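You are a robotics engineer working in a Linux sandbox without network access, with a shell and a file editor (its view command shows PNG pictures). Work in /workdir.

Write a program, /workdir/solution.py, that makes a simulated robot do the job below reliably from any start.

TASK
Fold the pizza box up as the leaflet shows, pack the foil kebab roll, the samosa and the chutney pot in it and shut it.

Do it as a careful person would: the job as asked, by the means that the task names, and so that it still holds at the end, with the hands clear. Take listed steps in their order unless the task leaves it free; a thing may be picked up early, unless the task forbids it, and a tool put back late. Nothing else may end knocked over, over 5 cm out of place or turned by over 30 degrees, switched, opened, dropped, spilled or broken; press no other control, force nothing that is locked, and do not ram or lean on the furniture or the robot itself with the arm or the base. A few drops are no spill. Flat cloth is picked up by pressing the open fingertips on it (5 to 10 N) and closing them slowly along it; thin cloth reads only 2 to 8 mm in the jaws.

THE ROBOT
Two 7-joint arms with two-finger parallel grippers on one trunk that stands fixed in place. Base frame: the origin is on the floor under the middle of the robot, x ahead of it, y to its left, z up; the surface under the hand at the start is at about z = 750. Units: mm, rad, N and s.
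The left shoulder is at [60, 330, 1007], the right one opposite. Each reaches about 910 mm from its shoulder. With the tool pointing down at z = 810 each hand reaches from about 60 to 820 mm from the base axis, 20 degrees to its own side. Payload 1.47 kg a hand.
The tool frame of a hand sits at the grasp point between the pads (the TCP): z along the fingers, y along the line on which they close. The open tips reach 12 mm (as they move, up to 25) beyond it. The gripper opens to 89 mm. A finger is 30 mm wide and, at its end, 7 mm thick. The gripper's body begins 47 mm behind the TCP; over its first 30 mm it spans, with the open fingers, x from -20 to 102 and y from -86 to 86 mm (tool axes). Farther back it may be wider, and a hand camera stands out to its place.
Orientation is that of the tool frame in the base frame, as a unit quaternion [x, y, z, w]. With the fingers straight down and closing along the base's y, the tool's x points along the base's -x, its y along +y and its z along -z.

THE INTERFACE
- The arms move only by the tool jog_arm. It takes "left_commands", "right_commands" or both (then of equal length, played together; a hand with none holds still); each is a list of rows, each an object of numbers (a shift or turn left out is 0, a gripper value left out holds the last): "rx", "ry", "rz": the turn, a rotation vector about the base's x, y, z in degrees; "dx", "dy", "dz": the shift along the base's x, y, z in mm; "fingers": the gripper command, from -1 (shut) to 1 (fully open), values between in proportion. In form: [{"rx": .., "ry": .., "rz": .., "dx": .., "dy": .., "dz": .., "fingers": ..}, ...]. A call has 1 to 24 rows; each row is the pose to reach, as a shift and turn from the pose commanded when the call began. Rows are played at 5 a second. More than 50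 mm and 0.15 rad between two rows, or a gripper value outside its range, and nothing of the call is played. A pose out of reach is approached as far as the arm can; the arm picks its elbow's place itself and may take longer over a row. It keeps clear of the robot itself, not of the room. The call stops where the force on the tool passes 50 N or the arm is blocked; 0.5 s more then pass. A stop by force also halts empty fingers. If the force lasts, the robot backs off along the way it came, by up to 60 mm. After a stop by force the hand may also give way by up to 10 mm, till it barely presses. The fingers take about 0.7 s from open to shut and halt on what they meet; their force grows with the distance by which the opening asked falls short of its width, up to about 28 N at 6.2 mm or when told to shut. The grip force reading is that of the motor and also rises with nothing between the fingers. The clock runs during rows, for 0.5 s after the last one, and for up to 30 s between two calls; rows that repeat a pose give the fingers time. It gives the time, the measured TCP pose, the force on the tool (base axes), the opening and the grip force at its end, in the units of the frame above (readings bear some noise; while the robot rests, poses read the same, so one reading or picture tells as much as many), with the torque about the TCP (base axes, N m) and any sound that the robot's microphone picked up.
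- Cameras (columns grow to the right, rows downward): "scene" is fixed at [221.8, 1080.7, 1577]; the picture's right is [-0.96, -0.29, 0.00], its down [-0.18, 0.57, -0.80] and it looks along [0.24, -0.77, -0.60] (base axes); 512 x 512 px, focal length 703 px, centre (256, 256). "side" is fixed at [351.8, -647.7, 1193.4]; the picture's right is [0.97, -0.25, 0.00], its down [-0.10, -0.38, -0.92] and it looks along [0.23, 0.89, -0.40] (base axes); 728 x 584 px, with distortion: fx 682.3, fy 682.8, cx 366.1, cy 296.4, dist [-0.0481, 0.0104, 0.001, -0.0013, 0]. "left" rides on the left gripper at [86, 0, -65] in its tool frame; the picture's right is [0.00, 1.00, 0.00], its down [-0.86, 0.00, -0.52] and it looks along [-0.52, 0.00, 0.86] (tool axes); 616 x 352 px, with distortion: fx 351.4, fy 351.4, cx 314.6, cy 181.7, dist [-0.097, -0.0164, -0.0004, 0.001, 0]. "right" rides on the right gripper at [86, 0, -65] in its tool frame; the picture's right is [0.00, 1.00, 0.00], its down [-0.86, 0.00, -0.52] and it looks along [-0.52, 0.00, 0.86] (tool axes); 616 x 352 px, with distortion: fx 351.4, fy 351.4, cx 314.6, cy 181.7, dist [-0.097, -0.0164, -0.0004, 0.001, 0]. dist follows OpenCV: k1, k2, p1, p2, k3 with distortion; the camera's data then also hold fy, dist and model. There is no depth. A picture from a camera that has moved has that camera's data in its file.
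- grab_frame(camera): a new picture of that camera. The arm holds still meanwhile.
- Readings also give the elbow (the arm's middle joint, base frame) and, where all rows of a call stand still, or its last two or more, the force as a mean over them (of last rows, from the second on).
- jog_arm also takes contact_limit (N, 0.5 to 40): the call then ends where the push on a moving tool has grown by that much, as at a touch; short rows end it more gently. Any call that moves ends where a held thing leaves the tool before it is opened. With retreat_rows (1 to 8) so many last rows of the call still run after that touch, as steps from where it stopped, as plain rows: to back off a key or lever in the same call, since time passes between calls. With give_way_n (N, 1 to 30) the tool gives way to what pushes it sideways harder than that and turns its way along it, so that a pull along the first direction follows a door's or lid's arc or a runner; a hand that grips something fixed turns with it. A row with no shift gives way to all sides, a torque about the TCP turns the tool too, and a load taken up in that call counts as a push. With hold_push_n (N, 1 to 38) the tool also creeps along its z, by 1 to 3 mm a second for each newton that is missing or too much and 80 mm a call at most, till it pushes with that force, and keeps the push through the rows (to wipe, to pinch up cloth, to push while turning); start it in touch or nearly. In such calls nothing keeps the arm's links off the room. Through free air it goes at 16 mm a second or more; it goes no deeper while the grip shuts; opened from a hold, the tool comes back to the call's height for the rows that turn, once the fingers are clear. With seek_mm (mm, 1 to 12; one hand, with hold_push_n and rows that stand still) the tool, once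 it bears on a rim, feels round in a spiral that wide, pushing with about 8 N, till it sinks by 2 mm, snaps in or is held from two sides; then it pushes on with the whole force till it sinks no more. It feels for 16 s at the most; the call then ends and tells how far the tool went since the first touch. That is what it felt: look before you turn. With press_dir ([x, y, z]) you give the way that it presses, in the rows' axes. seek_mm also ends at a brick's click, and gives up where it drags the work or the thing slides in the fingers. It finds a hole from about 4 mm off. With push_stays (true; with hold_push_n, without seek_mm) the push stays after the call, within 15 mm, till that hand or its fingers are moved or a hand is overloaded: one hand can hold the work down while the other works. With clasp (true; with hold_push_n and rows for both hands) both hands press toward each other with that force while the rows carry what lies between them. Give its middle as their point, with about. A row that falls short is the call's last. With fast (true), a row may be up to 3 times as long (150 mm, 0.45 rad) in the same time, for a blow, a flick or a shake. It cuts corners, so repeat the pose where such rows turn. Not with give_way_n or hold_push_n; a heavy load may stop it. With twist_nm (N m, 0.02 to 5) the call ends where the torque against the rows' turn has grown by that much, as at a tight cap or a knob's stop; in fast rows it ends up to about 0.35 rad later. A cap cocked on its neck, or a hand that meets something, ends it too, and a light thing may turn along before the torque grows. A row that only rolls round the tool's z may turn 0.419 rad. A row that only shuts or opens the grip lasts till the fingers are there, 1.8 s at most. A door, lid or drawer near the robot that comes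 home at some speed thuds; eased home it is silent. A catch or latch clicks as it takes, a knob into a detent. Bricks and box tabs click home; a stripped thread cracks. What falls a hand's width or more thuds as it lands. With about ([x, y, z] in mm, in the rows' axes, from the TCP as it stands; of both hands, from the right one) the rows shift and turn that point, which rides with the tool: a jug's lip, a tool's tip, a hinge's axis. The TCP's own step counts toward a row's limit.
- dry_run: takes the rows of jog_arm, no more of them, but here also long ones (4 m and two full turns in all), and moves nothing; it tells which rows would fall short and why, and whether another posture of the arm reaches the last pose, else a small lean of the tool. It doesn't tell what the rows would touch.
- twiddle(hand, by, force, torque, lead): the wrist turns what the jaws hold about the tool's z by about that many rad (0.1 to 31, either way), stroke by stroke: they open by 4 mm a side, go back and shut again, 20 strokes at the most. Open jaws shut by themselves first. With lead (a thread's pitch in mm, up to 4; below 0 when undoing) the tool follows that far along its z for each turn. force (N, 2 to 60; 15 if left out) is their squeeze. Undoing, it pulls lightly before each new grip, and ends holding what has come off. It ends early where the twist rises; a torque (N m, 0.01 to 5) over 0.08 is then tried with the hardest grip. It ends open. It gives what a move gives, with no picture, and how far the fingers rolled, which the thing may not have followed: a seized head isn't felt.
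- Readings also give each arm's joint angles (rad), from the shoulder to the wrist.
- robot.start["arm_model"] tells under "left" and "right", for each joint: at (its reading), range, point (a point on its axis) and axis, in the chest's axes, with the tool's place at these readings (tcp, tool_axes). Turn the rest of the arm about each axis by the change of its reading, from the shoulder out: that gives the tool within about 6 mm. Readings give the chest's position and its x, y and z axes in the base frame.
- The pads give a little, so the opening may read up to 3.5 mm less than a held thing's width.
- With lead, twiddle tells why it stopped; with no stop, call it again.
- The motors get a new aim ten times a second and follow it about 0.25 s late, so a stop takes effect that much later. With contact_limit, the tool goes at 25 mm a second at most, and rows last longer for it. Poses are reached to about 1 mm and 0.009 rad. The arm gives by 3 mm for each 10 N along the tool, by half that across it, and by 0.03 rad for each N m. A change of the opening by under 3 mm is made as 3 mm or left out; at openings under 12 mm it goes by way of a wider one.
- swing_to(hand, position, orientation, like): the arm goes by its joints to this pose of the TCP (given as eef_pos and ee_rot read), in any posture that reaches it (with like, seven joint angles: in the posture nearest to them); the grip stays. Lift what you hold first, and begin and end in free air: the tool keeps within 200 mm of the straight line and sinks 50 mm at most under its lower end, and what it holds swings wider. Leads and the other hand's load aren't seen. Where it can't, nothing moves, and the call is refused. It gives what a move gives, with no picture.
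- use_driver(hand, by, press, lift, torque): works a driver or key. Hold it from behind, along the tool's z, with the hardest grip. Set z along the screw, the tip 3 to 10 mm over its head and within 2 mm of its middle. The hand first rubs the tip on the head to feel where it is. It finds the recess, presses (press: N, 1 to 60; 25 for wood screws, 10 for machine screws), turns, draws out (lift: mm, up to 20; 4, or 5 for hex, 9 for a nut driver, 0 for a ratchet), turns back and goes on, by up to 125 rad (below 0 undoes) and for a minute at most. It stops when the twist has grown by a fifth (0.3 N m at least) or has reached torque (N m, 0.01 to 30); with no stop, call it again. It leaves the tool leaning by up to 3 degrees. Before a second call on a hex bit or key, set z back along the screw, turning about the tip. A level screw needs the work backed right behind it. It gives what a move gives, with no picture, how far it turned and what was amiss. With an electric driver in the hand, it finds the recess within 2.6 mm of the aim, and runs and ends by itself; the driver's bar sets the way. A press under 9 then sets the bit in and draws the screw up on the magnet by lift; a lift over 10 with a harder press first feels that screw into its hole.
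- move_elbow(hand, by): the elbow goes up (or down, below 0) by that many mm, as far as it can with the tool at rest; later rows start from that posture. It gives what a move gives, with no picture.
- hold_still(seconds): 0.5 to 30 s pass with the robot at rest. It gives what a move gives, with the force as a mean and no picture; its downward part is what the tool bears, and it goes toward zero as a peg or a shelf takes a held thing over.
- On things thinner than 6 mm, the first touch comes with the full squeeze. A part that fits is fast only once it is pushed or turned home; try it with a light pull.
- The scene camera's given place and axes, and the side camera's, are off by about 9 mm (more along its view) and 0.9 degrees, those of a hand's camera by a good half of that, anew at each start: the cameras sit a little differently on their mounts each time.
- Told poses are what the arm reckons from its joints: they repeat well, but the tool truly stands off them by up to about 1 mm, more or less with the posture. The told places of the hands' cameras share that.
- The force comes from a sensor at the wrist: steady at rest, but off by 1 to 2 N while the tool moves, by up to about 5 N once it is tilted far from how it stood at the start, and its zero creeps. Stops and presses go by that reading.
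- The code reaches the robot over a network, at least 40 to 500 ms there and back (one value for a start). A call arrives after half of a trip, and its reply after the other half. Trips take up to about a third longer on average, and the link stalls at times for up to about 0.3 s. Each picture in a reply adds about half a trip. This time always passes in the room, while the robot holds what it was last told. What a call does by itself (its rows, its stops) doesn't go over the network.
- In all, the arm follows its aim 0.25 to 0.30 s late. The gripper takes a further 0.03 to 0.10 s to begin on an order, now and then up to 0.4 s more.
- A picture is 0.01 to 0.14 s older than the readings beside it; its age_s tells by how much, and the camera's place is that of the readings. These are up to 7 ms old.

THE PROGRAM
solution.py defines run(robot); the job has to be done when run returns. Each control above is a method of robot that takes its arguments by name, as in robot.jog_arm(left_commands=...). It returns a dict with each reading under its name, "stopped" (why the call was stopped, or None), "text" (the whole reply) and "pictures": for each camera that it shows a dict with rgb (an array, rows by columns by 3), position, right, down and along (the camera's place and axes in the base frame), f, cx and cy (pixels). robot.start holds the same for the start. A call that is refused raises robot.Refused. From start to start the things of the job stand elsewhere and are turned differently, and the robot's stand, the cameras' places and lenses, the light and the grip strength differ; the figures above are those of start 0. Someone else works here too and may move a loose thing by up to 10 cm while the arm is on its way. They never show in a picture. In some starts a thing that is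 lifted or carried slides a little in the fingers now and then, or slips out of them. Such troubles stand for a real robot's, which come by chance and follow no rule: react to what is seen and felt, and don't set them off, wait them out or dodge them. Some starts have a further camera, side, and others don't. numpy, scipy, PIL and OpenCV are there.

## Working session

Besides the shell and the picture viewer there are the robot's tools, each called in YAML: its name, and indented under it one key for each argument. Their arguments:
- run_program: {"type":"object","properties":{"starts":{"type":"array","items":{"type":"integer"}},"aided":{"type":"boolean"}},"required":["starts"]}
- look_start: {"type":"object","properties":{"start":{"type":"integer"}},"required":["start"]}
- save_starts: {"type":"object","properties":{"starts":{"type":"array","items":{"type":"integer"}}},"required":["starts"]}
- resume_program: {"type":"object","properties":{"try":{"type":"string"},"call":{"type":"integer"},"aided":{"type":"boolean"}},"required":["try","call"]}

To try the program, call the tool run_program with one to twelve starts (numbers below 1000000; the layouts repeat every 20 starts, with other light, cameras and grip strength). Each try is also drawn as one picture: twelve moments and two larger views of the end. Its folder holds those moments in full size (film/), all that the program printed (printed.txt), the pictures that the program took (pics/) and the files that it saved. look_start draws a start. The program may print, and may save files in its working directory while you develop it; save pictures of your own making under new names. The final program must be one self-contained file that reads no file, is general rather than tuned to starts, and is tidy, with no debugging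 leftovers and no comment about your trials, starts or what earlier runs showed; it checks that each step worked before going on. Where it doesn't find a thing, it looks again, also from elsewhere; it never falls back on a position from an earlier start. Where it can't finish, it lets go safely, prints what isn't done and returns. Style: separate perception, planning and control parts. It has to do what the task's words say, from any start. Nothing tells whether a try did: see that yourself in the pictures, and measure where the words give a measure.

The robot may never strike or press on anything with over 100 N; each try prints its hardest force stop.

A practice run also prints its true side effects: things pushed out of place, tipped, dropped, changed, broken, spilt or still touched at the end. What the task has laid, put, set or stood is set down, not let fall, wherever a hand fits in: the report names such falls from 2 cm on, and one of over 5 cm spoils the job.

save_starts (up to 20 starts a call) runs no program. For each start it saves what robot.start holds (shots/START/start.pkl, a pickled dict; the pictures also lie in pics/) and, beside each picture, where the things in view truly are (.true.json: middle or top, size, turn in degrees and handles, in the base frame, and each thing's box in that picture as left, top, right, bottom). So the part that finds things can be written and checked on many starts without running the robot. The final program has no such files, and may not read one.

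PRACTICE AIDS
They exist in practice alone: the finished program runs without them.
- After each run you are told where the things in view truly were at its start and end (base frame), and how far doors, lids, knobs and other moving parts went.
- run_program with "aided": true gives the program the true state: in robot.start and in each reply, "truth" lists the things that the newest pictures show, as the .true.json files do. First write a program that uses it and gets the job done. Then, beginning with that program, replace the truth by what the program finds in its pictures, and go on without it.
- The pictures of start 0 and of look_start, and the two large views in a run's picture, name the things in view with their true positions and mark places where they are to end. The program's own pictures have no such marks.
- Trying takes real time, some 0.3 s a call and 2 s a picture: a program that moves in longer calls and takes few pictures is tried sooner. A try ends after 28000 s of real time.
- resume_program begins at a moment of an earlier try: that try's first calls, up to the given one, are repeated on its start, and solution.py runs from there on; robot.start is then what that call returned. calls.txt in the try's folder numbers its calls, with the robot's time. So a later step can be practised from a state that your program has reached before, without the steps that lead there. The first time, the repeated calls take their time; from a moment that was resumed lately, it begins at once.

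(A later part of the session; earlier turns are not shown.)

```bash
cd /workdir && cat src/40_planning.py src/50_control.py
```

```text
# ======================================================================================
# Planning
# ======================================================================================

HOVER, FOOD_HOVER = 170.0, 150.0      # the fingertips' heights for looks at the box and at a food


@dataclass
class Spot:
    """A place for a hand's fingertips in the box's frame; edge picks a side of the blade."""
    hand: str
    tip: tuple
    heading: float
    lean: float = 0.0
    edge: float = 0.0

    def pose(self, box, gap=0.0):
        axes = pointing_down(box.yaw + self.heading, self.lean)
        return tcp_for(box.at(self.tip), axes, gap, self.edge), axes

    def at_height(self, height):
        return replace(self, tip=(*self.tip[:2], height))


def pin_spot(hand, x, y, lean=25):
    """Where a hand pins the card down, leaning to its own side to leave the other hand room."""
    return Spot(hand, (x, y, CARD), 90 * SIDE[hand], lean, BLADE)


@dataclass
class Fold:
    """A flap that one hand folds, at a place along its crease, while the other pins the card.

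    The pin pushes toward the flap by `brace` of its force. Card springs back, so the flap is
    folded to `over` in order to stay at about `rest`.
    """
    name: str
    along: float
    pin: Spot
    brace: float
    over: float
    rest: float

    @property
    def panel(self):
        return PANELS[self.name]

    @property
    def crease(self):
        outward = np.abs(self.panel.outward)
        return self.panel.crease * outward + (X + Y - outward) * self.along

    def spot(self, outward, height=0.0):
        tip = self.crease + outward * self.panel.outward + height * UP
        return Spot(OTHER[self.pin.hand], tip, bearing(*self.panel.outward[:2]), edge=-BLADE)

    def spots(self):
        return [self.pin, self.spot(self.panel.length + 6), self.spot(-self.panel.length, 60)]


SIDES = (Fold("left side", -5, pin_spot("left", 20, 5), 0.25, 159, 93),
         Fold("right side", 5, pin_spot("right", -20, -5), 0.25, 159, 93))
# The wings are left leaning outward: pressing on the side walls, they are what keeps the lid shut.
LID_FLAPS = (Fold("right wing", 260, pin_spot("right", -15, 245), 0.28, 98, 49),
             Fold("flap", 0, pin_spot("right", 0, 225), 0.28, 168, 100),
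             Fold("left wing", 260, pin_spot("right", 15, 245), 0.28, 98, 49))
END_PINS = {"back": pin_spot("right", 0, -30, 20), "front": pin_spot("left", 0, 20, 18)}
FRONT = Fold("front wall", 0, END_PINS["front"], 0.2, 90, 90)
FRONT_LENGTH = 111.0
LID_PIN = pin_spot("right", -20, 10, 8)
LID_LENGTH = FLAP_HINGE - LID_HINGE
SHUTTING = ((38, 0), (50, 0), (62, 0), (72, 3), (80, 8), (85, 14), (88, 22), (89, 32), (89, 42),
            (89, 52), (89, 62), (89, 72), (89, 79))      # the back wall's and the lid's folds


def ear_spot(side, end, angle, clear=0.0):
    """Where a finger stands against the outer face of an ear that is turned by this angle."""
    along, outward = vec(-sin(angle), cos(angle)), vec(cos(angle), sin(angle))
    x, y = vec(94, EAR_HINGE) + 34 * along + (np.abs(outward) @ (14, BLADE) + CARD / 2 + clear) * outward
    sx, sy = -SIDE[side], 1 if end == "back" else -1
    return Spot(OTHER[END_PINS[end].hand], (sx * x, sy * y, 20), 90 * sy)


def wall_spot(side, height=20.0):
    """Where the left hand grips a side wall."""
    return Spot("left", (-SIDE[side] * SIDE_HINGE, 0, height), -90)


def lid_point(back, lid, along, under):
    """A point along the lid and off its inner face, in the box's frame."""
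    hinge = vec(0, END_HINGE + (LID_HINGE - END_HINGE) * cos(back), CARD / 2 + (LID_HINGE - END_HINGE) * sin(back))
    return hinge + turn(X, back + lid) @ vec(0, along, under)


def wing_spot(back, out=0.0, off=0.0):
    """Where the left hand holds the right wing as the back wall stands at this angle."""
    lean = back - 38
    tip = lid_point(back, 0, 95, 20.5) + out * X - off * pointing_down(-90, lean)[:, 2]
    return Spot("left", tip + 86 * X, -90, lean)


def clasp_spot(hand, back, lid, half_width, lift=0.0):
    """Where a finger bears on its wing from outside: the left hand's on the far one."""
    tip = lid_point(back, lid, 140, 15) + vec(SIDE[hand] * half_width, 0, lift)
    return Spot(hand, tip, 0 if hand == "left" else 180, 12, -BLADE)


def stage_spots(stage):
    """The hands' outermost places in one stage of the work."""
    if stage == "tray":
        ears = [ear_spot(side, end, angle, 8) for side in HANDS for end in END_PINS for angle in (-60, 0, 60)]
        return [*SIDES[1].spots(), *END_PINS.values(), *ears, FRONT.spot(FRONT_LENGTH + 6)]
    if stage == "lid":
        return [*(spot for fold in LID_FLAPS for spot in fold.spots()), LID_PIN, wing_spot(0), wing_spot(76)]
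    return [clasp_spot(hand, *folds) for hand in HANDS for folds in ((26, 0, 128), (89, 20, 86), (89, 79, 105))]


def over(value, limit, scale):
    return np.maximum(0, (value - limit) / scale) ** 2


@dataclass
class Grip:
    """A hand's hold on a food: the point on the table under the grip, and the tool's axes."""
    hand: str
    point: np.ndarray
    axes: np.ndarray

    def pose(self, gap, lift=0.0, back=0.0):
        """The pose with the lower finger just over the table, lifted, and drawn back along the fingers."""
        low = 3.5 + np.abs(self.axes[2, :2]) @ (BLADE, gap / 2 + 7)
        middle = self.point + UP * (FOOD_HEIGHT / 2 + lift)
        tip = middle + self.axes[:, 2] * ((low - FOOD_HEIGHT / 2) / self.axes[2, 2] - back)
        return tcp_for(tip, self.axes, gap), self.axes


def solid(points):
    """A search tree of the points and of all that lies under them."""
    layers = [points[points[:, 2] - drop > TABLE + 8] - drop * UP for drop in range(0, 240, 8)]
    return cKDTree(np.unique(np.round(np.vstack(layers) / 4), axis=0) * 4)


class Planner:
    """Chooses where on the table the box is worked on, and how the foods are gripped."""

    def __init__(self, arms, table):
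        self.arms, self.table = arms, table

    def free(self, points):
        return self.table.chart.read(self.table.to_things, points)

    def stretch(self, hand, position, axes):
        """The cost of a tool pose at the edge of the arm's reach or close to an arm's foot."""
        away = position - 247 * axes[:, 2] - self.arms[hand].shoulder
        axial = away @ axes[:, 2]
        wrist = np.hypot(axial, np.sqrt((away ** 2).sum(-1) - axial ** 2) - 76)
        cost = over(wrist, 580, 40) + over(wrist, 625, 4) + over(-wrist, -210, 20)
        for part, arm in itertools.product((vec(110, 0, -76), vec(0, 0, -150)), self.arms.values()):
            cost += over(-np.linalg.norm((position + axes @ part - arm.shoulder)[..., :2], axis=-1), -150, 20)
        return cost

    def card_cost(self, box, shifts):
        """The cost of the box, moved by each of the shifts, touching things or leaving the table."""
        rim = np.vstack(list(box.points("rim").values()))[::3]
        rim = rim[rim[:, 2] < TABLE + 60]
        nearest = box.at(PANELS["base"].corners)[:, 0].min() + shifts[:, 0]
        return over(-self.free(rim + shifts[:, None]).min(1), -18, 7) + over(self.table.edge + 12, nearest, 5)

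    def place_cost(self, box, spots, shifts):
        cost = self.card_cost(box, shifts) + (box.yaw / 30) ** 2 + over(box.x + shifts[:, 0], self.table.edge + 110, 50)
        reach, crowd, overhang = [], [], [0 * cost]
        for spot in spots:
            position, axes = spot.pose(box)
            reach.append(self.stretch(spot.hand, position + shifts, axes))
            if spot.tip[2] < 45:
                crowd.append(over(-self.free(position + 24 * axes[:, 2] + shifts), -38, 8))
                camera = position + axes @ vec(92, 0, -62) + shifts
                overhang.append(over(-self.table.chart.read(self.table.to_clutter, camera), -80, 80))
        return cost + np.max(reach, 0) + np.max(crowd + [0 * cost], 0) + np.sum(overhang, 0)

    def place(self, box, spots):
        """The box at the best place for a stage; where it is, if that is nearly as good."""
        shifts = block(self.table.edge + np.arange(100, 220, 8), np.arange(-260, 300, 8), [0])
        best, least = box, self.place_cost(box, spots, np.zeros((1, 3)))[0] - 0.6
        for yaw in range(0, 25, 4):
            costs = self.place_cost(replace(box, x=0, y=0, yaw=yaw), spots, shifts)
            if costs.min() < least:
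                x, y, _ = shifts[costs.argmin()]
                best, least = replace(box, x=x, y=y, yaw=yaw), costs.min()
        return best

    def route(self, box, goal):
        """Places of the box on a way to the goal that keeps it clear of the things."""
        start, end = vec(box.x, box.y, box.yaw), vec(goal.x, goal.y, goal.yaw)

        def way(via):
            return [Box(*place, box.folds) for a, b in ((start, via), (via, end)) for place in np.linspace(a, b, 6)[1:]]

        def cost(via):
            near = sum(self.card_cost(place, np.zeros((1, 3)))[0] for place in way(via))
            return near + 0.02 * (norm((via - start) * [1, 1, 4]) + norm((end - via) * [1, 1, 4]))

        vias = [start + (end - start) * shares + aside
                for shares in block((0, 0.5, 1), (0, 0.5, 1), (0, 0.5, 1)) for aside in (0, 40 * Y)]
        return way(min(vias, key=cost))

    def grip_cost(self, grip, gap, obstacles):
        position, axes = grip.pose(gap)
        points = position + hand_points(gap) @ axes.T
        clearance = obstacles.query(points, distance_upper_bound=20)[0].min()
        clutter = self.table.chart.read(self.table.to_clutter, points).min()
        return (self.stretch(grip.hand, position, axes) / 3 + over(-clearance, -12, 4) + over(-clutter, -25, 20)
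                + (axes[2, 1] / 0.22) ** 2 + (axes[2, 0] / 0.6) ** 2)

    def grips(self, food):
        """The ways to grip a food, with the hand upright or leaning toward the robot."""
        for hand, heading in itertools.product(HANDS, food.yaw + np.arange(0, 360, food.kind.grip_step)):
            across = turn(UP, heading)[:, 1]
            spread = (food.outline() - food.centre) @ across
            point = food.centre + across * (spread.min() + spread.max()) / 2
            yield Grip(hand, point, pointing_down(heading))
            for lean, way in itertools.product(range(4, 33, 4), (X, food.centre - self.arms[hand].shoulder)):
                yield Grip(hand, point, turn(np.cross(way, UP), lean) @ pointing_down(heading))

    def transfer(self, food, box, others, like=None):
        """The grip with which to take a food, and the one in which that sets it down in the box."""
        kind = food.kind
        obstacles = solid(np.vstack([box.cloud(), *(other.cloud() for other in others)]))

        def take_cost(grip):
            changed = like is not None and (grip.hand != like.hand or norm(turn_between(grip.axes, like.axes)) > 0.28)
            return self.grip_cost(grip, kind.width + 20, obstacles) + 2 * changed

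        takes = sorted(((take_cost(grip), grip) for grip in self.grips(food)), key=lambda pair: pair[0])
        turns = wrap(box.yaw + 90 - food.yaw + np.arange(0, 360, 180 if kind.period == 180 else 30))
        best, least = None, 30
        for cost, take in takes[:60]:
            arm = self.arms[take.hand]
            joints = arm.posture(*take.pose(kind.width)) if cost < least else None
            if joints is None or arm.posture(*take.pose(kind.width, back=FOOD_HOVER)) is None:
                continue
            for angle in turns[np.abs(turns) <= 120]:
                spin = turn(UP, angle)
                put = Grip(take.hand, box.at((*kind.berth, CARD)) + spin @ (take.point - food.centre), spin @ take.axes)
                total = cost + self.grip_cost(put, kind.width + 12, obstacles) + (angle / 180) ** 2
                ends = arm.posture(*put.pose(kind.width)) if total < least else None
                if ends is not None and abs(ends[6] - joints[6]) < 2.8:
                    best, least = (take, put), total
        if best is None:
            raise Setback(f"there is no way to grip the {kind.name}")
        return best

# ======================================================================================
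# Control
# ======================================================================================

class Rig:
    """The two arms: their readings, their commanded poses and the plain moves."""

    MOST_ROWS, MOST_TURN = 24, 0.13
    CLEAR = TABLE + 190
    PARKING = {"left": vec(330, 330, 1080), "right": vec(330, -270, 1080)}

    def __init__(self, robot):
        self.robot = robot
        self.reading = robot.start
        self.arms = {hand: Arm(hand, robot.start) for hand in HANDS}
        self.aim = {hand: self.pose(hand) for hand in HANDS}
        self.pressing = {}
        self.clicks = 0
        self.laden = False

    def pose(self, hand):
        return vec(*self.reading[f"{hand}_eef_pos"]), Rotation.from_quat(self.reading[f"{hand}_ee_rot"]).as_matrix()

    def force(self, hand):
        return vec(*self.reading[f"{hand}_ft_force"])

    def gap(self, hand):
        return self.reading[f"{hand}_finger_gap"]

    def squeeze(self, hand):
        return self.reading[f"{hand}_gripper_force"]

    def joints(self, hand):
        return vec(*self.reading[f"{hand}_joint angles"])

    def outward(self, hand):
        """The level way from the shoulder. As the joints give, a push down skids this way, and the reverse."""
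        return unit((self.aim[hand][0] - self.arms[hand].shoulder) * [1, 1, 0])

    def call(self, control, **arguments):
        try:
            return getattr(self.robot, control)(**arguments)
        except self.robot.Refused as refusal:
            raise Setback(f"{control} was refused: {refusal}") from None

    def act(self, control, **arguments):
        self.reading = self.call(control, **arguments)
        self.clicks += self.reading["text"].count("click")

    def wait(self, seconds):
        self.act("hold_still", seconds=seconds)

    def picture(self, hand):
        return self.call("grab_frame", camera=hand)["pictures"][hand]

    def play(self, rows, gap=None, **options):
        """Play {hand: [pose, ...]}, one pose a row."""
        done, total = 0, len(next(iter(rows.values())))
        while done < total:
            part = {hand: poses[done:done + self.MOST_ROWS] for hand, poses in rows.items()}
            commands = {f"{hand}_commands": [self.row(hand, pose, gap) for pose in poses]
                        for hand, poses in part.items()}
            self.act("jog_arm", **commands, **options)
            stopped, short = self.reading["stopped"], "out of reach" in self.reading["text"]
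            for hand, poses in part.items():
                self.aim[hand] = self.pose(hand) if stopped or short else poses[-1]
                if short and norm(self.pose(hand)[0] - poses[-1][0]) > 10:
                    raise Setback(f"the {hand} hand fell short of its aim")
            if not stopped:
                done += self.MOST_ROWS
            elif "left the tool" in stopped and not self.laden:
                hand, poses = next(iter(part.items()))
                done += int(np.argmin([norm(pose[0] - self.aim[hand][0]) for pose in poses]))
            else:
                self.pressing.clear()
                self.aim = {hand: self.pose(hand) for hand in HANDS}
                raise Setback(stopped)

    def row(self, hand, pose, gap):
        position, axes = self.aim[hand]
        values = np.r_[pose[0] - position, np.degrees(turn_between(axes, pose[1]))]
        row = dict(zip(("dx", "dy", "dz", "rx", "ry", "rz"), map(float, values)))
        if gap is not None:
            row["fingers"] = float(np.clip(2 * gap / OPEN - 1, -1, 1))
        return row

    def move_both(self, paths, step=40, gap=None, **options):
        """Go straight from pose to pose along {hand: [pose, ...]}, at most step mm a row."""
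        rows = {hand: [] for hand in paths}
        last = {hand: self.aim[hand] for hand in paths}
        for stage in zip(*paths.values()):
            legs = {hand: (pose[0] - last[hand][0], turn_between(last[hand][1], pose[1]))
                    for hand, pose in zip(paths, stage)}
            count = int(max(max(norm(shift) / step, norm(spin) / self.MOST_TURN) for shift, spin in legs.values())) + 1
            for hand, (shift, spin) in legs.items():
                position, axes = last[hand]
                rows[hand] += [(position + shift * k, Rotation.from_rotvec(spin * k).as_matrix() @ axes)
                               for k in np.arange(1, count + 1) / count]
                last[hand] = rows[hand][-1]
        self.play(rows, gap, **options)

    def move(self, hand, *poses, step=40, gap=None, **options):
        self.move_both({hand: poses}, step, gap, **options)

    def lower(self, hand, pose, way=UP):
        """Come in on a pose from the given way, and stop at any touch over the last stretch."""
        position, axes = pose
        height = (self.aim[hand][0] - position) @ way / (way @ way)
        self.move(hand, (position + way * height, axes), (position + way * min(height, 90), axes))
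        self.move(hand, pose, step=15, contact_limit=7)

    def shift(self, hand, by, step=40, gap=None):
        position, axes = self.aim[hand]
        self.move(hand, (position + by, axes), step=step, gap=gap)

    def set_gap(self, hand, gap):
        self.play({hand: [self.aim[hand]]}, gap)

    def grip_card(self, hand):
        self.set_gap(hand, 0)
        if not 1.2 < self.gap(hand) < 6:
            raise Setback("the card is not in the fingers")

    def let_go(self, hand):
        if self.gap(hand) > 1.2:
            self.set_gap(hand, self.gap(hand) + 14)

    def rise(self, hand, height, gap=None):
        if self.aim[hand][0][2] < height - 1:
            self.shift(hand, UP * (height - self.aim[hand][0][2]), gap=gap)

    def swing(self, hand, pose):
        """Go by the joints to a pose, arriving in a posture with room to work."""
        joints = self.arms[hand].posture(*pose)
        if joints is None:
            raise Setback(f"the {hand} hand cannot reach {pose[0].round()}")
        self.act("swing_to", hand=hand, position=pose[0].tolist(), like=joints.tolist(),
                 orientation=Rotation.from_matrix(pose[1]).as_quat().tolist())
        self.aim[hand] = self.pose(hand)
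        if self.reading["stopped"]:
            raise Setback(self.reading["stopped"])

    def park(self, hand):
        if norm(self.aim[hand][0] - self.PARKING[hand]) > 20:
            self.rise(hand, self.CLEAR)
            self.swing(hand, (self.PARKING[hand], pointing_down(90 * SIDE[hand])))

    def bring(self, poses):
        """Bring the given hands to their poses in free air, and park a hand that has none."""
        for hand in HANDS:
            self.rise(hand, self.CLEAR)
        if max(map(self.gap, HANDS)) > 1:
            self.play({hand: [self.aim[hand]] for hand in HANDS}, 0)
        for hand in HANDS:
            if hand not in poses or len(poses) > 1:
                self.park(hand)
        for hand, pose in poses.items():
            self.swing(hand, pose)

    def pin(self, hand, force, bias=(0, 0, 0)):
        """Press down with the fingertips and keep pressing while the other hand works."""
        way = unit(-UP - 0.5 * self.outward(hand) + bias)
        self.pressing[hand] = way
        self.play({hand: [self.aim[hand]] * 10}, hold_push_n=float(min(38, -force * way[2])),
                  push_stays=True, press_dir=way.tolist())

    def unpin(self, hand):
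        way = self.pressing.pop(hand, None)
        if way is not None:
            position, axes = self.aim[hand]
            self.move(hand, (position - way * 22, axes), (position - way * 22 + UP * 20, axes), step=7.5)
            self.aim[hand] = self.pose(hand)
```

```bash
cd /workdir && cat src/52_watch.py src/55_skills.py
```

```text
class Watch:
    """What is known of the box, the foods and the table, and the looks that keep it up to date."""

    # For the left and the right hand: the TCP's x, y and z, the heading and the lean.
    LOOKOUTS = (((310, 230, 1120, 160, 0), (310, -190, 1120, -160, 0)),
                ((640, 200, 1090, 0, -25), (640, -110, 1090, 0, -25)),
                ((520, 330, 1090, 90, 0), (520, -230, 1090, -90, 0)))
    FOOD_AREA = (300, -420), (900, 520)
    SURE, LIKE = 0.62, 0.35     # the least share of outline on edges, and the least score of a food

    def __init__(self, rig):
        self.rig = rig
        self.cameras = {}
        self.box = Box()
        self.loose = []         # the creases whose angles are read from the pictures
        self.foods = {}
        self.table = None

    def shot(self, hand, picture=None):
        other = OTHER[hand]
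        arm = self.rig.arms[other].spheres(self.rig.joints(other))
        return hand, picture or self.rig.picture(hand), self.rig.gap(hand), arm

    def view(self, hand, picture, gap, other_arm):
        return View(picture, self.cameras[hand], gap, other_arm)

    def views(self, *hands):
        return [self.view(*self.shot(hand)) for hand in hands]

    def look_round(self):
        shots = []
        for hand in HANDS:
            self.rig.rise(hand, self.rig.CLEAR)
        self.rig.play({hand: [self.rig.aim[hand]] for hand in HANDS}, 0)
        for pair in self.LOOKOUTS:
            for hand, (*position, heading, lean) in zip(HANDS, pair):
                self.rig.swing(hand, (vec(*position), pointing_down(heading, lean)))
            shots += [self.shot(hand) for hand in HANDS]
        return shots

    def survey(self):
        """Find the flat blank, trim the cameras on it, and chart the foods and the table."""
        shots = [self.shot(hand) for hand in HANDS] + self.look_round()
        self.cameras = {hand: Camera(white_of([shot[1] for shot in shots if shot[0] == hand])) for hand in HANDS}
        views = [self.view(*shot) for shot in shots]
        self.box, sureness = fit_box(views, search_box(views, Box()), calibrate=True, spans=(16, 12, 8, 5, 3, 3))
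        if sureness < 0.75:
            raise Setback("the blank was not found")
        self.chart(views)

    def chart(self, views):
        found = [find_food(kind, views, *self.FOOD_AREA, 2.5) for kind in KINDS]
        self.foods.update({food.kind.name: food for food in found if food.score > self.LIKE})
        self.table = Table(views, self.box, list(self.foods.values()))

    def find_again(self):
        """Look from all round for the box and the foods."""
        views = [self.view(*shot) for shot in self.look_round()]
        self.follow(views, doubt=self.loose)
        self.chart(views)

    def follow(self, views, doubt=()):
        """Fit the box to new views, reading afresh the creases in doubt; gives how far it has moved."""
        box, sureness = fit_box(views, self.box, self.loose)
        if sureness < self.SURE:
            other = fit_box(views, search_box(views, self.box), self.loose)
            box, sureness = max((box, sureness), other, key=lambda fit: sum(view.match(fit[0]) for view in views))
        if doubt:
            for name in doubt:
                box = box.folded({name: read_fold(views, box, name)})
            box, sureness = fit_box(views, box, self.loose)
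        if sureness < self.SURE - 0.15:
            raise Setback("the box was not made out")
        moved, self.box = box.apart(self.box), box
        return moved

    def expect(self, folds):
        self.box = self.box.folded(folds)
        self.loose += [name for name in folds if name not in self.loose]

    def lock(self, folds):
        self.box = self.box.folded(folds)
        self.loose = [name for name in self.loose if name not in folds]

    def spot_food(self, kind, hand, near, radius):
        """The food, if the hand's camera shows it within the radius of a point."""
        food = find_food(kind, self.views(hand), near[:2] - radius, near[:2] + radius, 1.5)
        return food if food.score > self.LIKE else None


class Finger:
    """A shut hand at work on the box, in a frame with x along its heading and z up from the table."""

    def __init__(self, rig, box, origin):
        self.rig, self.hand = rig, origin.hand
        self.origin, self.tool = origin.pose(box)
        self.frame = turn(UP, box.yaw + origin.heading)
        self.zero = np.zeros(3)

    @property
    def tip(self):
        return (self.rig.pose(self.hand)[0] - self.origin) @ self.frame

    @property
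    def aim(self):
        return (self.rig.aim[self.hand][0] - self.origin) @ self.frame

    @property
    def force(self):
        return (self.rig.force(self.hand) - self.zero) @ self.frame

    def pose_at(self, point):
        return self.origin + self.frame @ point, self.tool

    def go(self, *points, step=40):
        self.rig.move(self.hand, *map(self.pose_at, points), step=step)

    def lower(self, point):
        """Come down on a point from above, and take the force there for zero."""
        self.rig.lower(self.hand, self.pose_at(point))
        self.zero = self.rig.force(self.hand)

    def loading(self, force, angle):
        """The shift that brings the push on the end of a flap at this angle to the given force."""
        along = vec(cos(angle), 0, sin(angle))
        return -along * (force - self.force @ along) / 2.2 + Y * self.force[1] / 3

    def prise(self, end, radius, angles, push=22):
        """Lift a flat flap by friction on its end, so that it stays up a little, and get under it.

        Gives where the flap's end and the table were felt, less where they were expected.
        """
        self.go((end + 6, 0, -1), step=2)
        for _ in range(3):
            if self.force[2] > 2 or self.tip[2] < -1:
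                break
            self.go(self.aim - 1.5 * UP)
        floor = self.tip[2]
        light = self.aim + UP * (max(0, self.force[2]) / 3.3 + 0.4)
        self.go(light, (end - 3, 0, light[2]), step=2)
        for _ in range(4):
            if self.force[0] > 14:
                break
            shift = self.loading(18, 0)
            sink = 0.33 * (self.frame @ shift) @ self.rig.outward(self.hand)
            self.go(self.aim + shift + UP * (sink + (self.force[2] - 2) / 3), step=3)
        felt = self.tip[0]
        if abs(felt - end) > 7:
            raise Setback("the flap's end was not where it was seen")

        def arc_to(angle, force):
            now = np.degrees(np.arcsin(np.clip((self.tip[2] - floor) / radius, 0, 1)))
            unweight = UP * max(0, self.force[2]) / 3 * (now < 2)
            arc = radius * vec(cos(angle) - cos(now), 0, sin(angle) - sin(now))
            return self.aim + arc + self.loading(force, now) + unweight

        self.go(arc_to(5, push), step=3.5)
        for _ in range(5):
            if not 4 < self.force[0] < push - 1:
                break
            self.go(self.aim + 1.5 * self.loading(push + 1, 5), step=2)
        for angle in angles:
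            self.go(arc_to(angle, push), step=3.5)
            if self.force[0] < 4:
                raise Setback("the finger slipped off the flap's end")
        self.go(arc_to(17, 4), step=5)
        self.go((felt + 5, 0, self.tip[2]), (felt + 5, 0, floor + 1.5), (felt - 4, 0, floor + 1.5), step=6)
        return vec(felt - end, 0, floor)

    def push_over(self, crease, length, over):
        """From under a flap's end, fold it to an angle, dwell there and ease it back."""
        self.go(*(crease + vec(length * cos(a) + 1.5 * sin(a) - 4, 0, length * (sin(a) - sin(14)) + 1.5)
                  for a in (30, 45, 60)), step=5)
        if self.force[0] < 1.5:
            raise Setback("the flap did not come up with the finger")
        hinge, radius = crease + UP * CARD / 2, length - 7

        def behind(angle):
            return hinge + turn(-Y, angle) @ vec(radius, 0, -CARD / 2)

        if over < 110:
            self.go(behind(over) - 3 * UP, step=9)
            self.go(behind(75) - 3 * UP, behind(45), behind(45) + 10 * X, step=7)
            return
        self.go(behind(90) - 3 * UP, *map(behind, (105, 120, 135)), step=9)
        for _ in range(14):
            arm = self.tip - hinge
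            angle = bearing(arm[0], arm[2]) + 1.4
            if norm(self.force) > 24 or angle > over - 1:
                break
            along, _, onward = turn(-Y, angle).T
            outward = np.clip(self.force @ along / 3 + (radius - np.hypot(arm[0], arm[2])) / 2, -2, 2)
            ahead = np.clip(1.1 * (over - angle), 2, 5.5)
            self.go(self.aim + onward * ahead + along * outward + Y * self.force[1] / 3, step=3)
        self.rig.wait(2.5)
        self.go(*map(behind, (135, 120, 105)), step=8)
        self.go(behind(90), behind(75), step=2.5)
        self.go(crease + vec(18, 0, length + 15))

    def stand_front_up(self, crease):
        """From under the inner wall's end, raise the front wall and tip the inner wall over it."""
        radius = FRONT_LENGTH - 6
        for angle in (16, 24, 33, 43, 55, 68, 82):
            if angle > 16:
                wanted = np.interp(angle, (20, 45, 70), (4.5, 3.5, 3))
                radius += np.clip(0.6 * (self.force[0] - wanted), -2, 3) * cos(angle)
            self.go(crease + vec(radius * cos(angle), 0, radius * sin(angle) - 13), step=6)
        self.go(*(crease + vec(-2 - 42 * sin(a), 0, 56 + 42 * cos(a)) for a in (30, 45, 60, 75)), step=6)
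        if self.force[2] < 1.5:
            raise Setback("the front wall did not come up with the finger")


class WallRoller:
    """The right hand rolling the inner wall over the ears and working its tabs into their slots."""

    HAND = "right"
    OUTER = ((90, -104), (105, -102), (120, -99), (135, -98.5), (150, -98), (165, -98), (175, -98))

    def __init__(self, rig, box, zero):
        self.rig, self.box, self.zero = rig, box, zero

    def jaws(self, outer, inner, height, step=5):
        """Put the fingers' faces at two values of the box's y."""
        gap = max(inner - outer, 0)
        pose = Spot(self.HAND, (0, (outer + inner) / 2, height), 0).pose(self.box, gap)
        self.rig.move(self.HAND, pose, step=step, gap=gap)

    def relax(self, down):
        """Give way to the forces on the shut jaws, but for a push down."""
        position, axes = self.rig.aim[self.HAND]
        give = (self.rig.force(self.HAND) - self.zero - down * UP) / (4, 4, 3)
        self.rig.play({self.HAND: [(position + give, axes)]}, 0)

    def rock(self, angles, finger, down):
        """Tilt the shut jaws, angle by angle, about the tip of the outer (-1) or inner (1) finger."""
        for angle in angles:
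            position, axes = self.rig.aim[self.HAND]
            pivot = position + 25 * axes[:, 2] + finger * self.box.axes[:, 1] * self.rig.gap(self.HAND) / 2
            tilt = turn(self.box.axes[:, 0], angle)
            self.rig.play({self.HAND: [(pivot + tilt @ (position - pivot), tilt @ axes)]}, 0)
            self.relax(down)

    def roll(self):
        """With one finger on the inner wall, open the other behind the front wall and close on both."""
        self.jaws(-56.5, -56.5, 68, 40)
        self.jaws(-80, -56.5, 68, 40)
        self.jaws(-104, -54, 66, 40)
        for angle, outer in self.OUTER:
            inner = -90 + 38 * sin(angle) - 1.5 * cos(angle)
            self.jaws(outer, inner, 56 + 38 * cos(angle) + 1.5 * sin(angle) - (6.4 if angle > 110 else 0))
        self.rig.set_gap(self.HAND, 0)
        if not 5 < self.rig.gap(self.HAND) < 27:
            raise Setback("the inner wall did not roll over")

    def latch(self):
        """Rock the tabs over the base and back until both have clicked home."""
        clicks = self.rig.clicks
        for _ in range(3):
            self.relax(2)
        for _ in range(3):
            self.rock((4, 4, 4, -4, -4, -4), -1, 2)
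            self.rig.wait(2)
            self.rock((-4, -4, -4, 4, 4, 4), 1, 6)
            if self.rig.clicks >= clicks + 2:
                break

    def press_home(self):
        """Let go and press the wall's top down with a finger; gives the height at which it ends."""
        self.rig.set_gap(self.HAND, 25)
        self.rig.shift(self.HAND, 50 * UP)
        self.rig.set_gap(self.HAND, 0)
        finger = Finger(self.rig, self.box, Spot(self.HAND, (0, -90, 0), 0))
        finger.lower((0, 0, 62))
        for _ in range(8):
            finger.go(finger.aim - 3.5 * UP)
            if finger.force[2] > 29:
                break
        height = finger.tip[2]
        finger.go((0, 0, 70), step=10)
        return height


class FoodHandler:
    """One hand taking a food up with a light squeeze and setting it down."""

    def __init__(self, rig, hand, kind):
        self.rig, self.hand, self.kind = rig, hand, kind
        self.gap = kind.width

    def check_hold(self):
        if self.rig.squeeze(self.hand) < 0.8:
            raise Setback(f"the {self.kind.name} is not in the fingers")

    def pick(self, take):
        rig, hand, width = self.rig, self.hand, self.kind.width
        rig.move(hand, take.pose(width + 20, back=55), gap=width + 20)
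        rig.move(hand, take.pose(width + 20), step=6, contact_limit=4)
        rig.move(hand, take.pose(width + 6), gap=width + 6)
        # The jaws make no step under 3 mm, so each finer one starts from a little wider.
        for self.gap in width + 1 - 1.1 * np.arange(10):
            rig.set_gap(hand, self.gap + 4.5)
            rig.set_gap(hand, self.gap)
            if rig.squeeze(hand) > self.kind.squeeze:
                break
        self.check_hold()
        rig.laden = True

    def set_down(self, take, put):
        rig, hand, width = self.rig, self.hand, self.kind.width + 6
        rig.move(hand, take.pose(width, back=15), take.pose(width, lift=75, back=15), step=15)
        self.check_hold()
        rig.move(hand, put.pose(width, lift=90), step=25)
        rig.move(hand, put.pose(width, lift=14), step=12, contact_limit=4)
        self.check_hold()
        rig.laden = False
        zero = rig.force(hand)
        for lift in np.arange(11.5, -2, -2.5):
            rig.move(hand, put.pose(width, lift=lift))
            if (rig.force(hand) - zero)[2] > 1.8:
                break
        rig.set_gap(hand, width + 6)
        rig.move(hand, put.pose(width, lift=lift, back=40), step=12)
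        rig.move(hand, put.pose(width, lift=FOOD_HOVER - 55, back=55))
        rig.set_gap(hand, 0)
```

```bash
cd /workdir && cat src/60_job.py dev_tail.py build.py ed.py
```

```text
# ======================================================================================
# The job
# ======================================================================================

class Job:
    """The leaflet's steps, the packing and the shutting. A step that fails is tried anew."""

    TRIES = 4

    def __init__(self, robot):
        self.rig = Rig(robot)
        self.watch = Watch(self.rig)
        self.packed = []

    @property
    def box(self):
        return self.watch.box

    @property
    def planner(self):
        return Planner(self.rig.arms, self.watch.table)

    def steps(self):
        return [("find the blank and the foods", self.watch.survey),
                ("fold the left side up", partial(self.fold_flap, SIDES[0], None)),
                ("fold the right side up", partial(self.fold_flap, SIDES[1], "tray")),
                *((f"fold the {end} ears in", partial(self.fold_ears, end)) for end in END_PINS),
                ("stand the front wall up and roll it over", self.roll_front),
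                *((f"fold the lid's {fold.name} up", partial(self.fold_flap, fold, "lid")) for fold in LID_FLAPS),
                ("raise the lid", self.raise_lid),
                *((f"pack the {kind.name}", partial(self.pack, kind)) for kind in KINDS),
                ("shut the lid", self.shut_lid)]

    def carry_out(self):
        steps = self.steps()
        while steps and self.attempt(*steps[0]):
            steps.pop(0)
        self.withdraw()
        print("Not done: " + "; ".join(title for title, _ in steps) if steps else "The box is packed and shut.")

    def attempt(self, title, step):
        for count in range(self.TRIES):
            try:
                if count and self.watch.table:
                    self.withdraw()
                    self.watch.find_again()
                step()
                return True
            except Setback as setback:
                print(f"Setback in the step '{title}': {setback}")
        return False

    def withdraw(self):
        """Let go of whatever is held or pressed, and take both hands clear."""
        self.rig.laden = False
        for hand in HANDS:
            for action in (self.rig.unpin, self.rig.let_go, partial(self.rig.rise, height=self.rig.CLEAR)):
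                with suppress(Setback):
                    action(hand)
        for hand in (*HANDS, "left"):
            with suppress(Setback):
                self.rig.park(hand)

    def take_by_wall(self, side, goal=None):
        """Grip a side wall, which sets it upright; at wish, slide the box by it to a goal."""
        rig, low, high = self.rig, wall_spot(side), wall_spot(side, HOVER)
        rig.bring({low.hand: high.pose(self.box)})
        self.watch.follow(self.watch.views(low.hand))
        rig.set_gap(low.hand, 36)
        rig.lower(low.hand, low.pose(self.box))
        rig.grip_card(low.hand)
        if goal:
            rig.move(low.hand, *map(low.pose, self.planner.route(self.box, goal)), step=15)
            self.watch.box = replace(goal, folds=self.box.folds)
        self.watch.box = self.box.folded({f"{side} side": 90})
        rig.set_gap(low.hand, 30)
        rig.move(low.hand, high.pose(self.box))
        rig.set_gap(low.hand, 0)
        self.watch.follow(self.watch.views(low.hand))

    def settle_box(self, stage):
        """Slide the box to where the stage can be worked."""
        for _ in range(3):
            goal = self.planner.place(self.box, stage_spots(stage))
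            if goal is self.box:
                return
            self.take_by_wall("left", goal)
            if self.box.apart(goal) < 12:
                return
        raise Setback("the box would not go to its place")

    def pin_down(self, pin, force, lookout, brace=(0, 0, 0)):
        """Pin the card with one hand, and take a look at it with the other."""
        rig = self.rig
        rig.bring({spot.hand: spot.at_height(HOVER).pose(self.box) for spot in (lookout, pin)})
        if self.watch.follow(self.watch.views(lookout.hand)) > 40:
            raise Setback("the box has been moved")
        rig.lower(pin.hand, pin.at_height(CARD + 3).pose(self.box))
        rig.pin(pin.hand, force, self.box.axes @ brace)
        if self.watch.follow(self.watch.views(lookout.hand)) > 15:
            raise Setback("the box has been moved")

    def fold_flap(self, fold, stage):
        if self.box.fold(fold.name) > fold.rest - 14:
            return
        if stage:
            self.settle_box(stage)
        length = fold.panel.length
        lookout = fold.spot(length + 6, HOVER)
        self.pin_down(fold.pin, 37, lookout, fold.brace * fold.panel.outward)
        finger = Finger(self.rig, self.box, fold.spot(0))
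        finger.lower((length + 6, 0, 6))
        ears = [name for name, panel in PANELS.items() if panel.parent == fold.name]
        self.watch.expect({fold.name: self.box.fold(fold.name)})
        if self.box.fold(fold.name) < 12:
            crease = finger.prise(length, length, (11, 22, 33))
        else:
            crease = np.zeros(3)
            finger.go((length + 6, 0, 1.5), (length - 4, 0, 1.5), step=4)
        finger.push_over(crease, length, fold.over)
        self.watch.expect({fold.name: fold.rest, **dict.fromkeys(ears, -35)})
        self.rig.shift(finger.hand, 40 * UP)
        self.rig.move(finger.hand, lookout.pose(self.box))
        self.rig.unpin(fold.pin.hand)
        self.watch.follow(self.watch.views(finger.hand), doubt=[fold.name, *ears])
        if self.box.fold(fold.name) < fold.rest - 14:
            raise Setback(f"the {fold.name} did not stay up")

    def fold_ears(self, end):
        rig, pin = self.rig, END_PINS[end]
        sides = [side for side in ("right", "left") if self.box.fold(f"{side} {end} ear") < 70]
        if not sides:
            return
        self.settle_box("tray")
        lookouts = [ear_spot(side, end, 0).at_height(HOVER) for side in sides]
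        self.pin_down(pin, 16, lookouts[0])
        for side, lookout in zip(sides, lookouts):
            name, hand = f"{side} {end} ear", lookout.hand
            if lookout is not lookouts[0]:
                rig.move(hand, lookout.pose(self.box))
                self.watch.follow(self.watch.views(hand))

            def poses(*angles, clear=0):
                return [ear_spot(side, end, angle, clear).pose(self.box) for angle in angles]

            first = min(self.box.fold(name), 0) - 18
            rig.lower(hand, *poses(first, clear=8))
            rig.move(hand, *poses(*np.linspace(first, 158, 15)), step=14)
            jammed = norm(rig.force(hand)) > 9
            rig.wait(2.5)
            rig.move(hand, *poses(140, 120, 105), step=8)
            rig.move(hand, *poses(90, 72), step=3)
            rig.rise(hand, TABLE + 110)
            rig.move(hand, lookout.pose(self.box))
            self.watch.expect({name: 86})
            moved = self.watch.follow(self.watch.views(hand), doubt=[name])
            if jammed or moved > 14 or self.box.fold(name) < 70:
                self.watch.expect({name: 0})
                raise Setback(f"the {name} did not go in")
        rig.unpin(pin.hand)

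    def roll_front(self):
        rig = self.rig
        self.settle_box("tray")
        for side in HANDS:
            self.take_by_wall(side)
        self.pin_down(FRONT.pin, 35, FRONT.spot(FRONT_LENGTH + 6), FRONT.brace * FRONT.panel.outward)
        finger = Finger(rig, self.box, FRONT.spot(0))
        finger.lower((FRONT_LENGTH + 6, 0, 6))
        self.watch.expect({name: self.box.fold(name) for name in ("front wall", "wall top", "inner wall")})
        crease = finger.prise(FRONT_LENGTH, 57.5, (10, 20, 30, 37, 43))
        finger.stand_front_up(crease)
        x, y, _ = self.box.at(-Y * (crease[0] + 0.8))
        roller = WallRoller(rig, replace(self.box, x=x, y=y), finger.zero)
        roller.roll()
        roller.latch()
        height = roller.press_home()
        rig.move(finger.hand, FRONT.spot(40, HOVER).pose(self.box))
        rig.unpin(FRONT.pin.hand)
        tray = {name: 90 for name in PANELS if name.endswith(("side", "ear", "front wall", "wall top", "inner wall"))}
        self.watch.expect({name: 90 for name in tray if "wall" in name})
        self.watch.follow(self.watch.views(finger.hand), doubt=["front wall", "wall top"])
        if self.box.fold("front wall") < 80 or not 50 < height < 60:
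            raise Setback("the inner wall's tabs did not take")
        self.watch.lock({**tray, "left back ear": 86, "right back ear": 86})

    def raise_lid(self):
        """Break the back wall's crease in by swinging the lid up by a wing."""
        rig, hand = self.rig, wing_spot(0).hand
        if self.box.fold("back wall") > 15:
            return
        self.settle_box("lid")
        self.pin_down(LID_PIN, 20, wing_spot(0, 16, 55))

        def poses(*angles, out=0, off=0):
            return [wing_spot(angle, out, off).pose(self.box) for angle in angles]

        rig.move(hand, *poses(0, out=16, off=55), gap=55)
        rig.move(hand, *poses(0, out=16), step=15, contact_limit=7)
        rig.move(hand, *poses(0), step=4, gap=20)
        rig.grip_card(hand)
        self.watch.expect({"back wall": 26, "lid": -1})
        rig.move(hand, *poses(*np.linspace(4, 76, 17)), step=14)
        rig.wait(2.5)
        rig.move(hand, *poses(*range(70, 29, -5)), step=12)
        rig.set_gap(hand, 14)
        rig.move(hand, *poses(30, out=16), step=4, gap=55)
        rig.move(hand, *poses(30, out=16, off=55), step=15)
        rig.unpin(LID_PIN.hand)
        rig.rise(hand, TABLE + 280, gap=0)
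        self.watch.follow(self.watch.views(hand), doubt=["back wall"])
        if self.box.fold("back wall") < 15:
            raise Setback("the lid did not stay up")

    def pack(self, kind):
        rig, watch = self.rig, self.watch
        if not self.packed:
            self.settle_box("shut")
        if kind.name not in watch.foods:
            raise Setback(f"the {kind.name} was not found")
        take, put = self.close_in(kind)
        handler = FoodHandler(rig, take.hand, kind)
        handler.pick(take)
        handler.set_down(take, put)
        food = watch.spot_food(kind, put.hand, put.point, 45)
        if food is None:
            raise Setback(f"the {kind.name} is not in the box")
        watch.foods[kind.name] = food
        self.packed.append(kind)

    def close_in(self, kind):
        """Bring an open hand over a food, looking from afar and then from near, and plan its transfer."""
        rig, watch = self.rig, self.watch
        others = [food for food in watch.foods.values() if food.kind is not kind]
        gap = kind.width + 20
        take, put = self.planner.transfer(watch.foods[kind.name], self.box, others)
        low = False
        for _ in range(8):
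            if low:
                rig.move(take.hand, take.pose(gap, back=55), gap=gap)
            else:
                rig.bring({take.hand: take.pose(gap, lift=FOOD_HOVER - 55, back=55)})
            food = watch.spot_food(kind, take.hand, take.point, 25 if low else 125)
            if food is None and not low:
                break
            if food is None:
                low = False
                continue
            watch.foods[kind.name] = food
            before = take
            take, put = self.planner.transfer(food, self.box, others, like=take)
            steady = take.hand == before.hand and norm(turn_between(take.axes, before.axes)) < 0.3
            if low and steady and norm(take.point - before.point) < 8:
                return take, put
            low = steady and norm(take.point - before.point) < 40
        raise Setback(f"the {kind.name} was lost from sight")

    def shut_lid(self):
        rig = self.rig
        if self.box.fold("lid") < 60:
            self.settle_box("shut")
            self.swing_lid_over()
        lookout = Spot("left", (0, -45, HOVER + 40), 0)
        rig.bring({lookout.hand: lookout.pose(self.box)})
        self.watch.follow(self.watch.views(lookout.hand), doubt=["lid"])
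        if self.box.fold("lid") < 60:
            raise Setback("the lid sprang open")
        finger = Finger(rig, self.box, lookout.at_height(0))
        finger.go((0, 0, 130))
        finger.zero = rig.force(finger.hand)
        for height in (110, 95, 85, 75, 68, 62, 58, 55, 53, 51):
            finger.go((0, 0, height), step=6)
            if finger.force[2] > 10:
                break
        rig.wait(2.5)
        finger.go((0, 0, 65), step=3)
        rig.move(finger.hand, Spot("left", (110, 0, HOVER), 0).pose(self.box))
        self.watch.expect({"lid": 90})
        self.watch.follow(self.watch.views(finger.hand), doubt=["lid"])
        if self.box.fold("lid") < 86:
            raise Setback("the lid does not stay shut")

    def swing_lid_over(self):
        """Clasp the wings upright between two fingers and carry the lid over until they are inside."""
        rig = self.rig

        def paths(*places):
            return {hand: [clasp_spot(hand, *place).pose(self.box) for place in places] for hand in HANDS}

        def start():
            return self.box.fold("back wall"), self.box.fold("lid")

        rig.bring({hand: poses[0] for hand, poses in paths((*start(), 128, 140)).items()})
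        if self.watch.follow(self.watch.views(*HANDS)) > 40:
            raise Setback("the box has been moved")
        rig.move_both(paths((*start(), 128, 60), (*start(), 128)), 15, contact_limit=7)
        zero = {hand: rig.force(hand) for hand in HANDS}
        rig.move_both(paths((*start(), 100)), 8)
        rig.move_both(paths((*start(), 85.5)), 4)
        for folds in SHUTTING:
            if any((rig.force(hand) - zero[hand]) @ self.box.axes[:, 0] * SIDE[hand] < 1 for hand in HANDS):
                raise Setback("a wing slipped from the fingers")
            rig.move_both(paths((*folds, 85.5)), 15)
        self.watch.lock({"back wall": 90, "left wing": 88, "right wing": 88, "flap": 100})
        self.watch.expect({"lid": 74})
        rig.move_both(paths((*SHUTTING[-1], 96)), 3)
        rig.move_both(paths((*SHUTTING[-1], 105, 40)))


def run(robot):
    Job(robot).carry_out()


# ---- development tail: logging against the truth ----
import pickle, time, traceback, zlib, base64
np.set_printoptions(precision=1, suppress=True, linewidth=200)
DEV = dict(calls=0, truth={}, shots=[], step='', log=open('log.txt', 'w'))
SHORT = {'left side': 'ls', 'right side': 'rs', 'left front ear': 'lfe', 'right front ear': 'rfe', 'left back ear': 'lbe', 'right back ear': 'rbe',
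         'front wall': 'fw', 'wall top': 'wt', 'inner wall': 'iw', 'back wall': 'bw', 'lid': 'l', 'flap': 'lf', 'left wing': 'llw', 'right wing': 'rlw'}
def tname(n): return 'pizza box ' + {'flap': 'lid flap', 'left wing': 'left lid wing', 'right wing': 'right lid wing'}.get(n, n)
def log(*a): print(*a, file=DEV['log'], flush=True)
def tfolds(): return {n: DEV['truth'][tname(n)].get('now') for n in SHORT if tname(n) in DEV['truth']}
def tstate():
    b = DEV['truth'].get('pizza box', {})
    return f"[{b.get('centre')} {b.get('yaw')} " + ' '.join(f"{SHORT[n]}={v:.0f}" for n, v in tfolds().items() if v is not None and abs(v) > .5) + ']'
_call = Rig.call
def call(self, control, **a):
    DEV['calls'] += 1
    try: r = _call(self, control, **a)
    except Setback as e:
        log('  #', DEV['calls'], 'REFUSED', str(e)[:200]); raise
    t = r.get('truth')
    if t: DEV['truth'].update({x['name']: x for x in (t['things'] if isinstance(t, dict) else t)})
    if control != 'grab_frame':
        hs = [h for h in HANDS if h + '_commands' in a or a.get('hand') == h]
        held = [f"({h[0]} F{vec(*r[h+'_ft_force'])})" for h in self.pressing if h not in hs]
        extra = [l for l in r['text'].split('\n') if not l.startswith(('left_', 'right_', 'chest', 't:', 'left joints', 'right joints', 'stops so far'))]
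        log('  #', DEV['calls'], round(r['t'], 1), control[:4], *[f"{h[0]} {vec(*r[h+'_eef_pos'])} F{vec(*r[h+'_ft_force'])} g{r[h+'_finger_gap']}/{r[h+'_gripper_force']}" for h in hs], *held, tstate(), *[e[:150] for e in extra])
    return r
Rig.call = call
_shot = Watch.shot
def shot(self, hand, picture=None):
    s = _shot(self, hand, picture); pic = {**s[1], 'rgb': cv2.imencode('.webp', s[1]['rgb'], [cv2.IMWRITE_WEBP_QUALITY, 101])[1]}
    DEV['shots'].append(dict(n=DEV['calls'], step=DEV['step'], shot=(s[0], pic, *s[2:]), box=(self.box.x, self.box.y, self.box.yaw, dict(self.box.folds)), loose=list(self.loose), truth=dict(DEV['truth'])))
    return s
Watch.shot = shot
_fit = fit_box
def fit_box(views, box, *a, **k):
    b, q = _fit(views, box, *a, **k); t = DEV['truth'].get('pizza box'); tf = tfolds()
    err = f"err {b.x-t['centre'][0]:.1f} {b.y-t['centre'][1]:.1f} {b.yaw-t['yaw']:.1f}" if t else f'{b.x:.1f} {b.y:.1f} {b.yaw:.1f}'
    log(f"FIT {len(DEV['shots'])-1} q={q:.2f} {err}", *[f"{SHORT[n]}={b.fold(n):.0f}/{tf.get(n)}" for n in (a[0] if a else ())])
    return b, q
_food = find_food
def find_food(kind, views, *a):
    f = _food(kind, views, *a); t = DEV['truth'].get(kind.name)
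    log(f"FOOD {len(DEV['shots'])-1} {kind.name} s={f.score:.2f} {f.centre[:2]} {f.yaw:.0f}", t and (t['centre'], t['yaw'], t['tilt']))
    if t and OPT.get('true_food'):
        yaw = t['yaw'] + 90 * (kind.name == 'samosa')
        return Food(kind, vec(*t['centre'][:2], TABLE) - (kind.name == 'samosa') * 6.3 * turn(UP, yaw)[:, 1], yaw)
    return f
def state(job):
    w = job.watch; t = w.table
    return dict(cams={h: (c.white, c.offset) for h, c in w.cameras.items()}, box=(w.box.x, w.box.y, w.box.yaw, w.box.folds), loose=w.loose,
                foods={n: (f.centre, f.yaw) for n, f in w.foods.items()}, packed=[k.name for k in job.packed], aim=job.rig.aim,
                table=t and (t.edge, np.uint8(t.to_clutter == 0), np.uint8(t.to_things == 0)), arm=DEV['arm'], calls=DEV['calls'])
def restore(job, s):
    w = job.watch; K = {k.name: k for k in KINDS}
    w.cameras = {h: Camera(*c) for h, c in s['cams'].items()}; w.box = Box(*s['box']); w.loose = s['loose']
    w.foods = {n: Food(K[n], *f) for n, f in s['foods'].items()}; job.packed = [K[n] for n in s['packed']]; job.rig.aim = s['aim']
    t = w.table = Table.__new__(Table); t.chart = Chart((150, -600), (950, 800), 2.5); t.edge = s['table'][0]; DEV['calls'] = s['calls']
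    t.to_clutter, t.to_things = (np.float32(ndimage.distance_transform_edt(m == 0) * 2.5) for m in s['table'][1:])
_attempt = Job.attempt
def attempt(self, title, step):
    DEV['step'] = title; DEV.setdefault('states', {})[title] = pickle.dumps(state(self))
    log('STEP', title, 'call', DEV['calls'], 'cpu', round(time.process_time()))
    def logged():
        try: step()
        except Setback as e:
            log('SETBACK', e, 'line', [f.lineno for f in traceback.extract_tb(e.__traceback__)], [f.name for f in traceback.extract_tb(e.__traceback__)]); raise
    ok = _attempt(self, title, logged); log('DONE' if ok else 'FAILED', title, tstate()); return ok
Job.attempt = attempt
def run(robot):
    s = OPT.get('state') and pickle.loads(zlib.decompress(base64.b64decode(OPT['state'])))
    if s: robot.start.update(s['arm'])
    DEV['arm'] = {k: robot.start[k] for k in ('arm_model', 'chest position')}
    job = Job(robot); Job.TRIES = OPT.get('tries', Job.TRIES); steps = job.steps()
    if s: restore(job, s)
    job.steps = lambda: [steps[i] for i in OPT.get('steps', range(len(steps)))]
    if OPT.get('nosettle'): job.settle_box = lambda stage: None
    try: (experiment if OPT.get('exp') else Job.carry_out)(job)
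    finally: pickle.dump(dict(shots=DEV['shots'], states=DEV.get('states'), cams=state(job)['cams']), open('dev.pkl', 'wb'))
"""build.py final | build.py [key=value ...]  (steps=range(..), tries=, true_food=1, resume=RUN:stepindex)"""
import glob,sys,pickle,zlib,base64
src=''.join(open(f).read() for f in sorted(glob.glob('/workdir/src/*.py')))
if sys.argv[1:]!=['final']:
    opt={}
    for a in sys.argv[1:]:
        k,v=a.split('=',1)
        if k=='resume':
            r,i=v.split(':'); st=pickle.load(open(glob.glob(f'/workdir/runs/{r}*/dev.pkl')[0],'rb'))['states']
            t=[k for k in st if i in k][0]; opt['state']=base64.b64encode(zlib.compress(st[t])).decode(); print(t,'call',pickle.loads(st[t])['calls'])
        else:
            opt[k]=eval(v); opt[k]=list(opt[k]) if isinstance(opt[k],range) else opt[k]
    src+=f'\nOPT = {opt!r}\n'+open('/workdir/dev_tail.py').read()
    if opt.get('exp'): src+=open(f"/workdir/{opt['exp']}.py").read()
compile(src,'solution.py','exec'); open('/workdir/solution.py','w').write(src); print(src.count('\n'),'lines')
def sub(p,*pairs):
    p='/workdir/src/'+[f for f in __import__('os').listdir('/workdir/src') if f.startswith(str(p))][0]
    s=open(p).read()
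    for a,b in pairs:
        assert s.count(a)==1,(p,a,s.count(a)); s=s.replace(a,b)
    open(p,'w').write(s)
```

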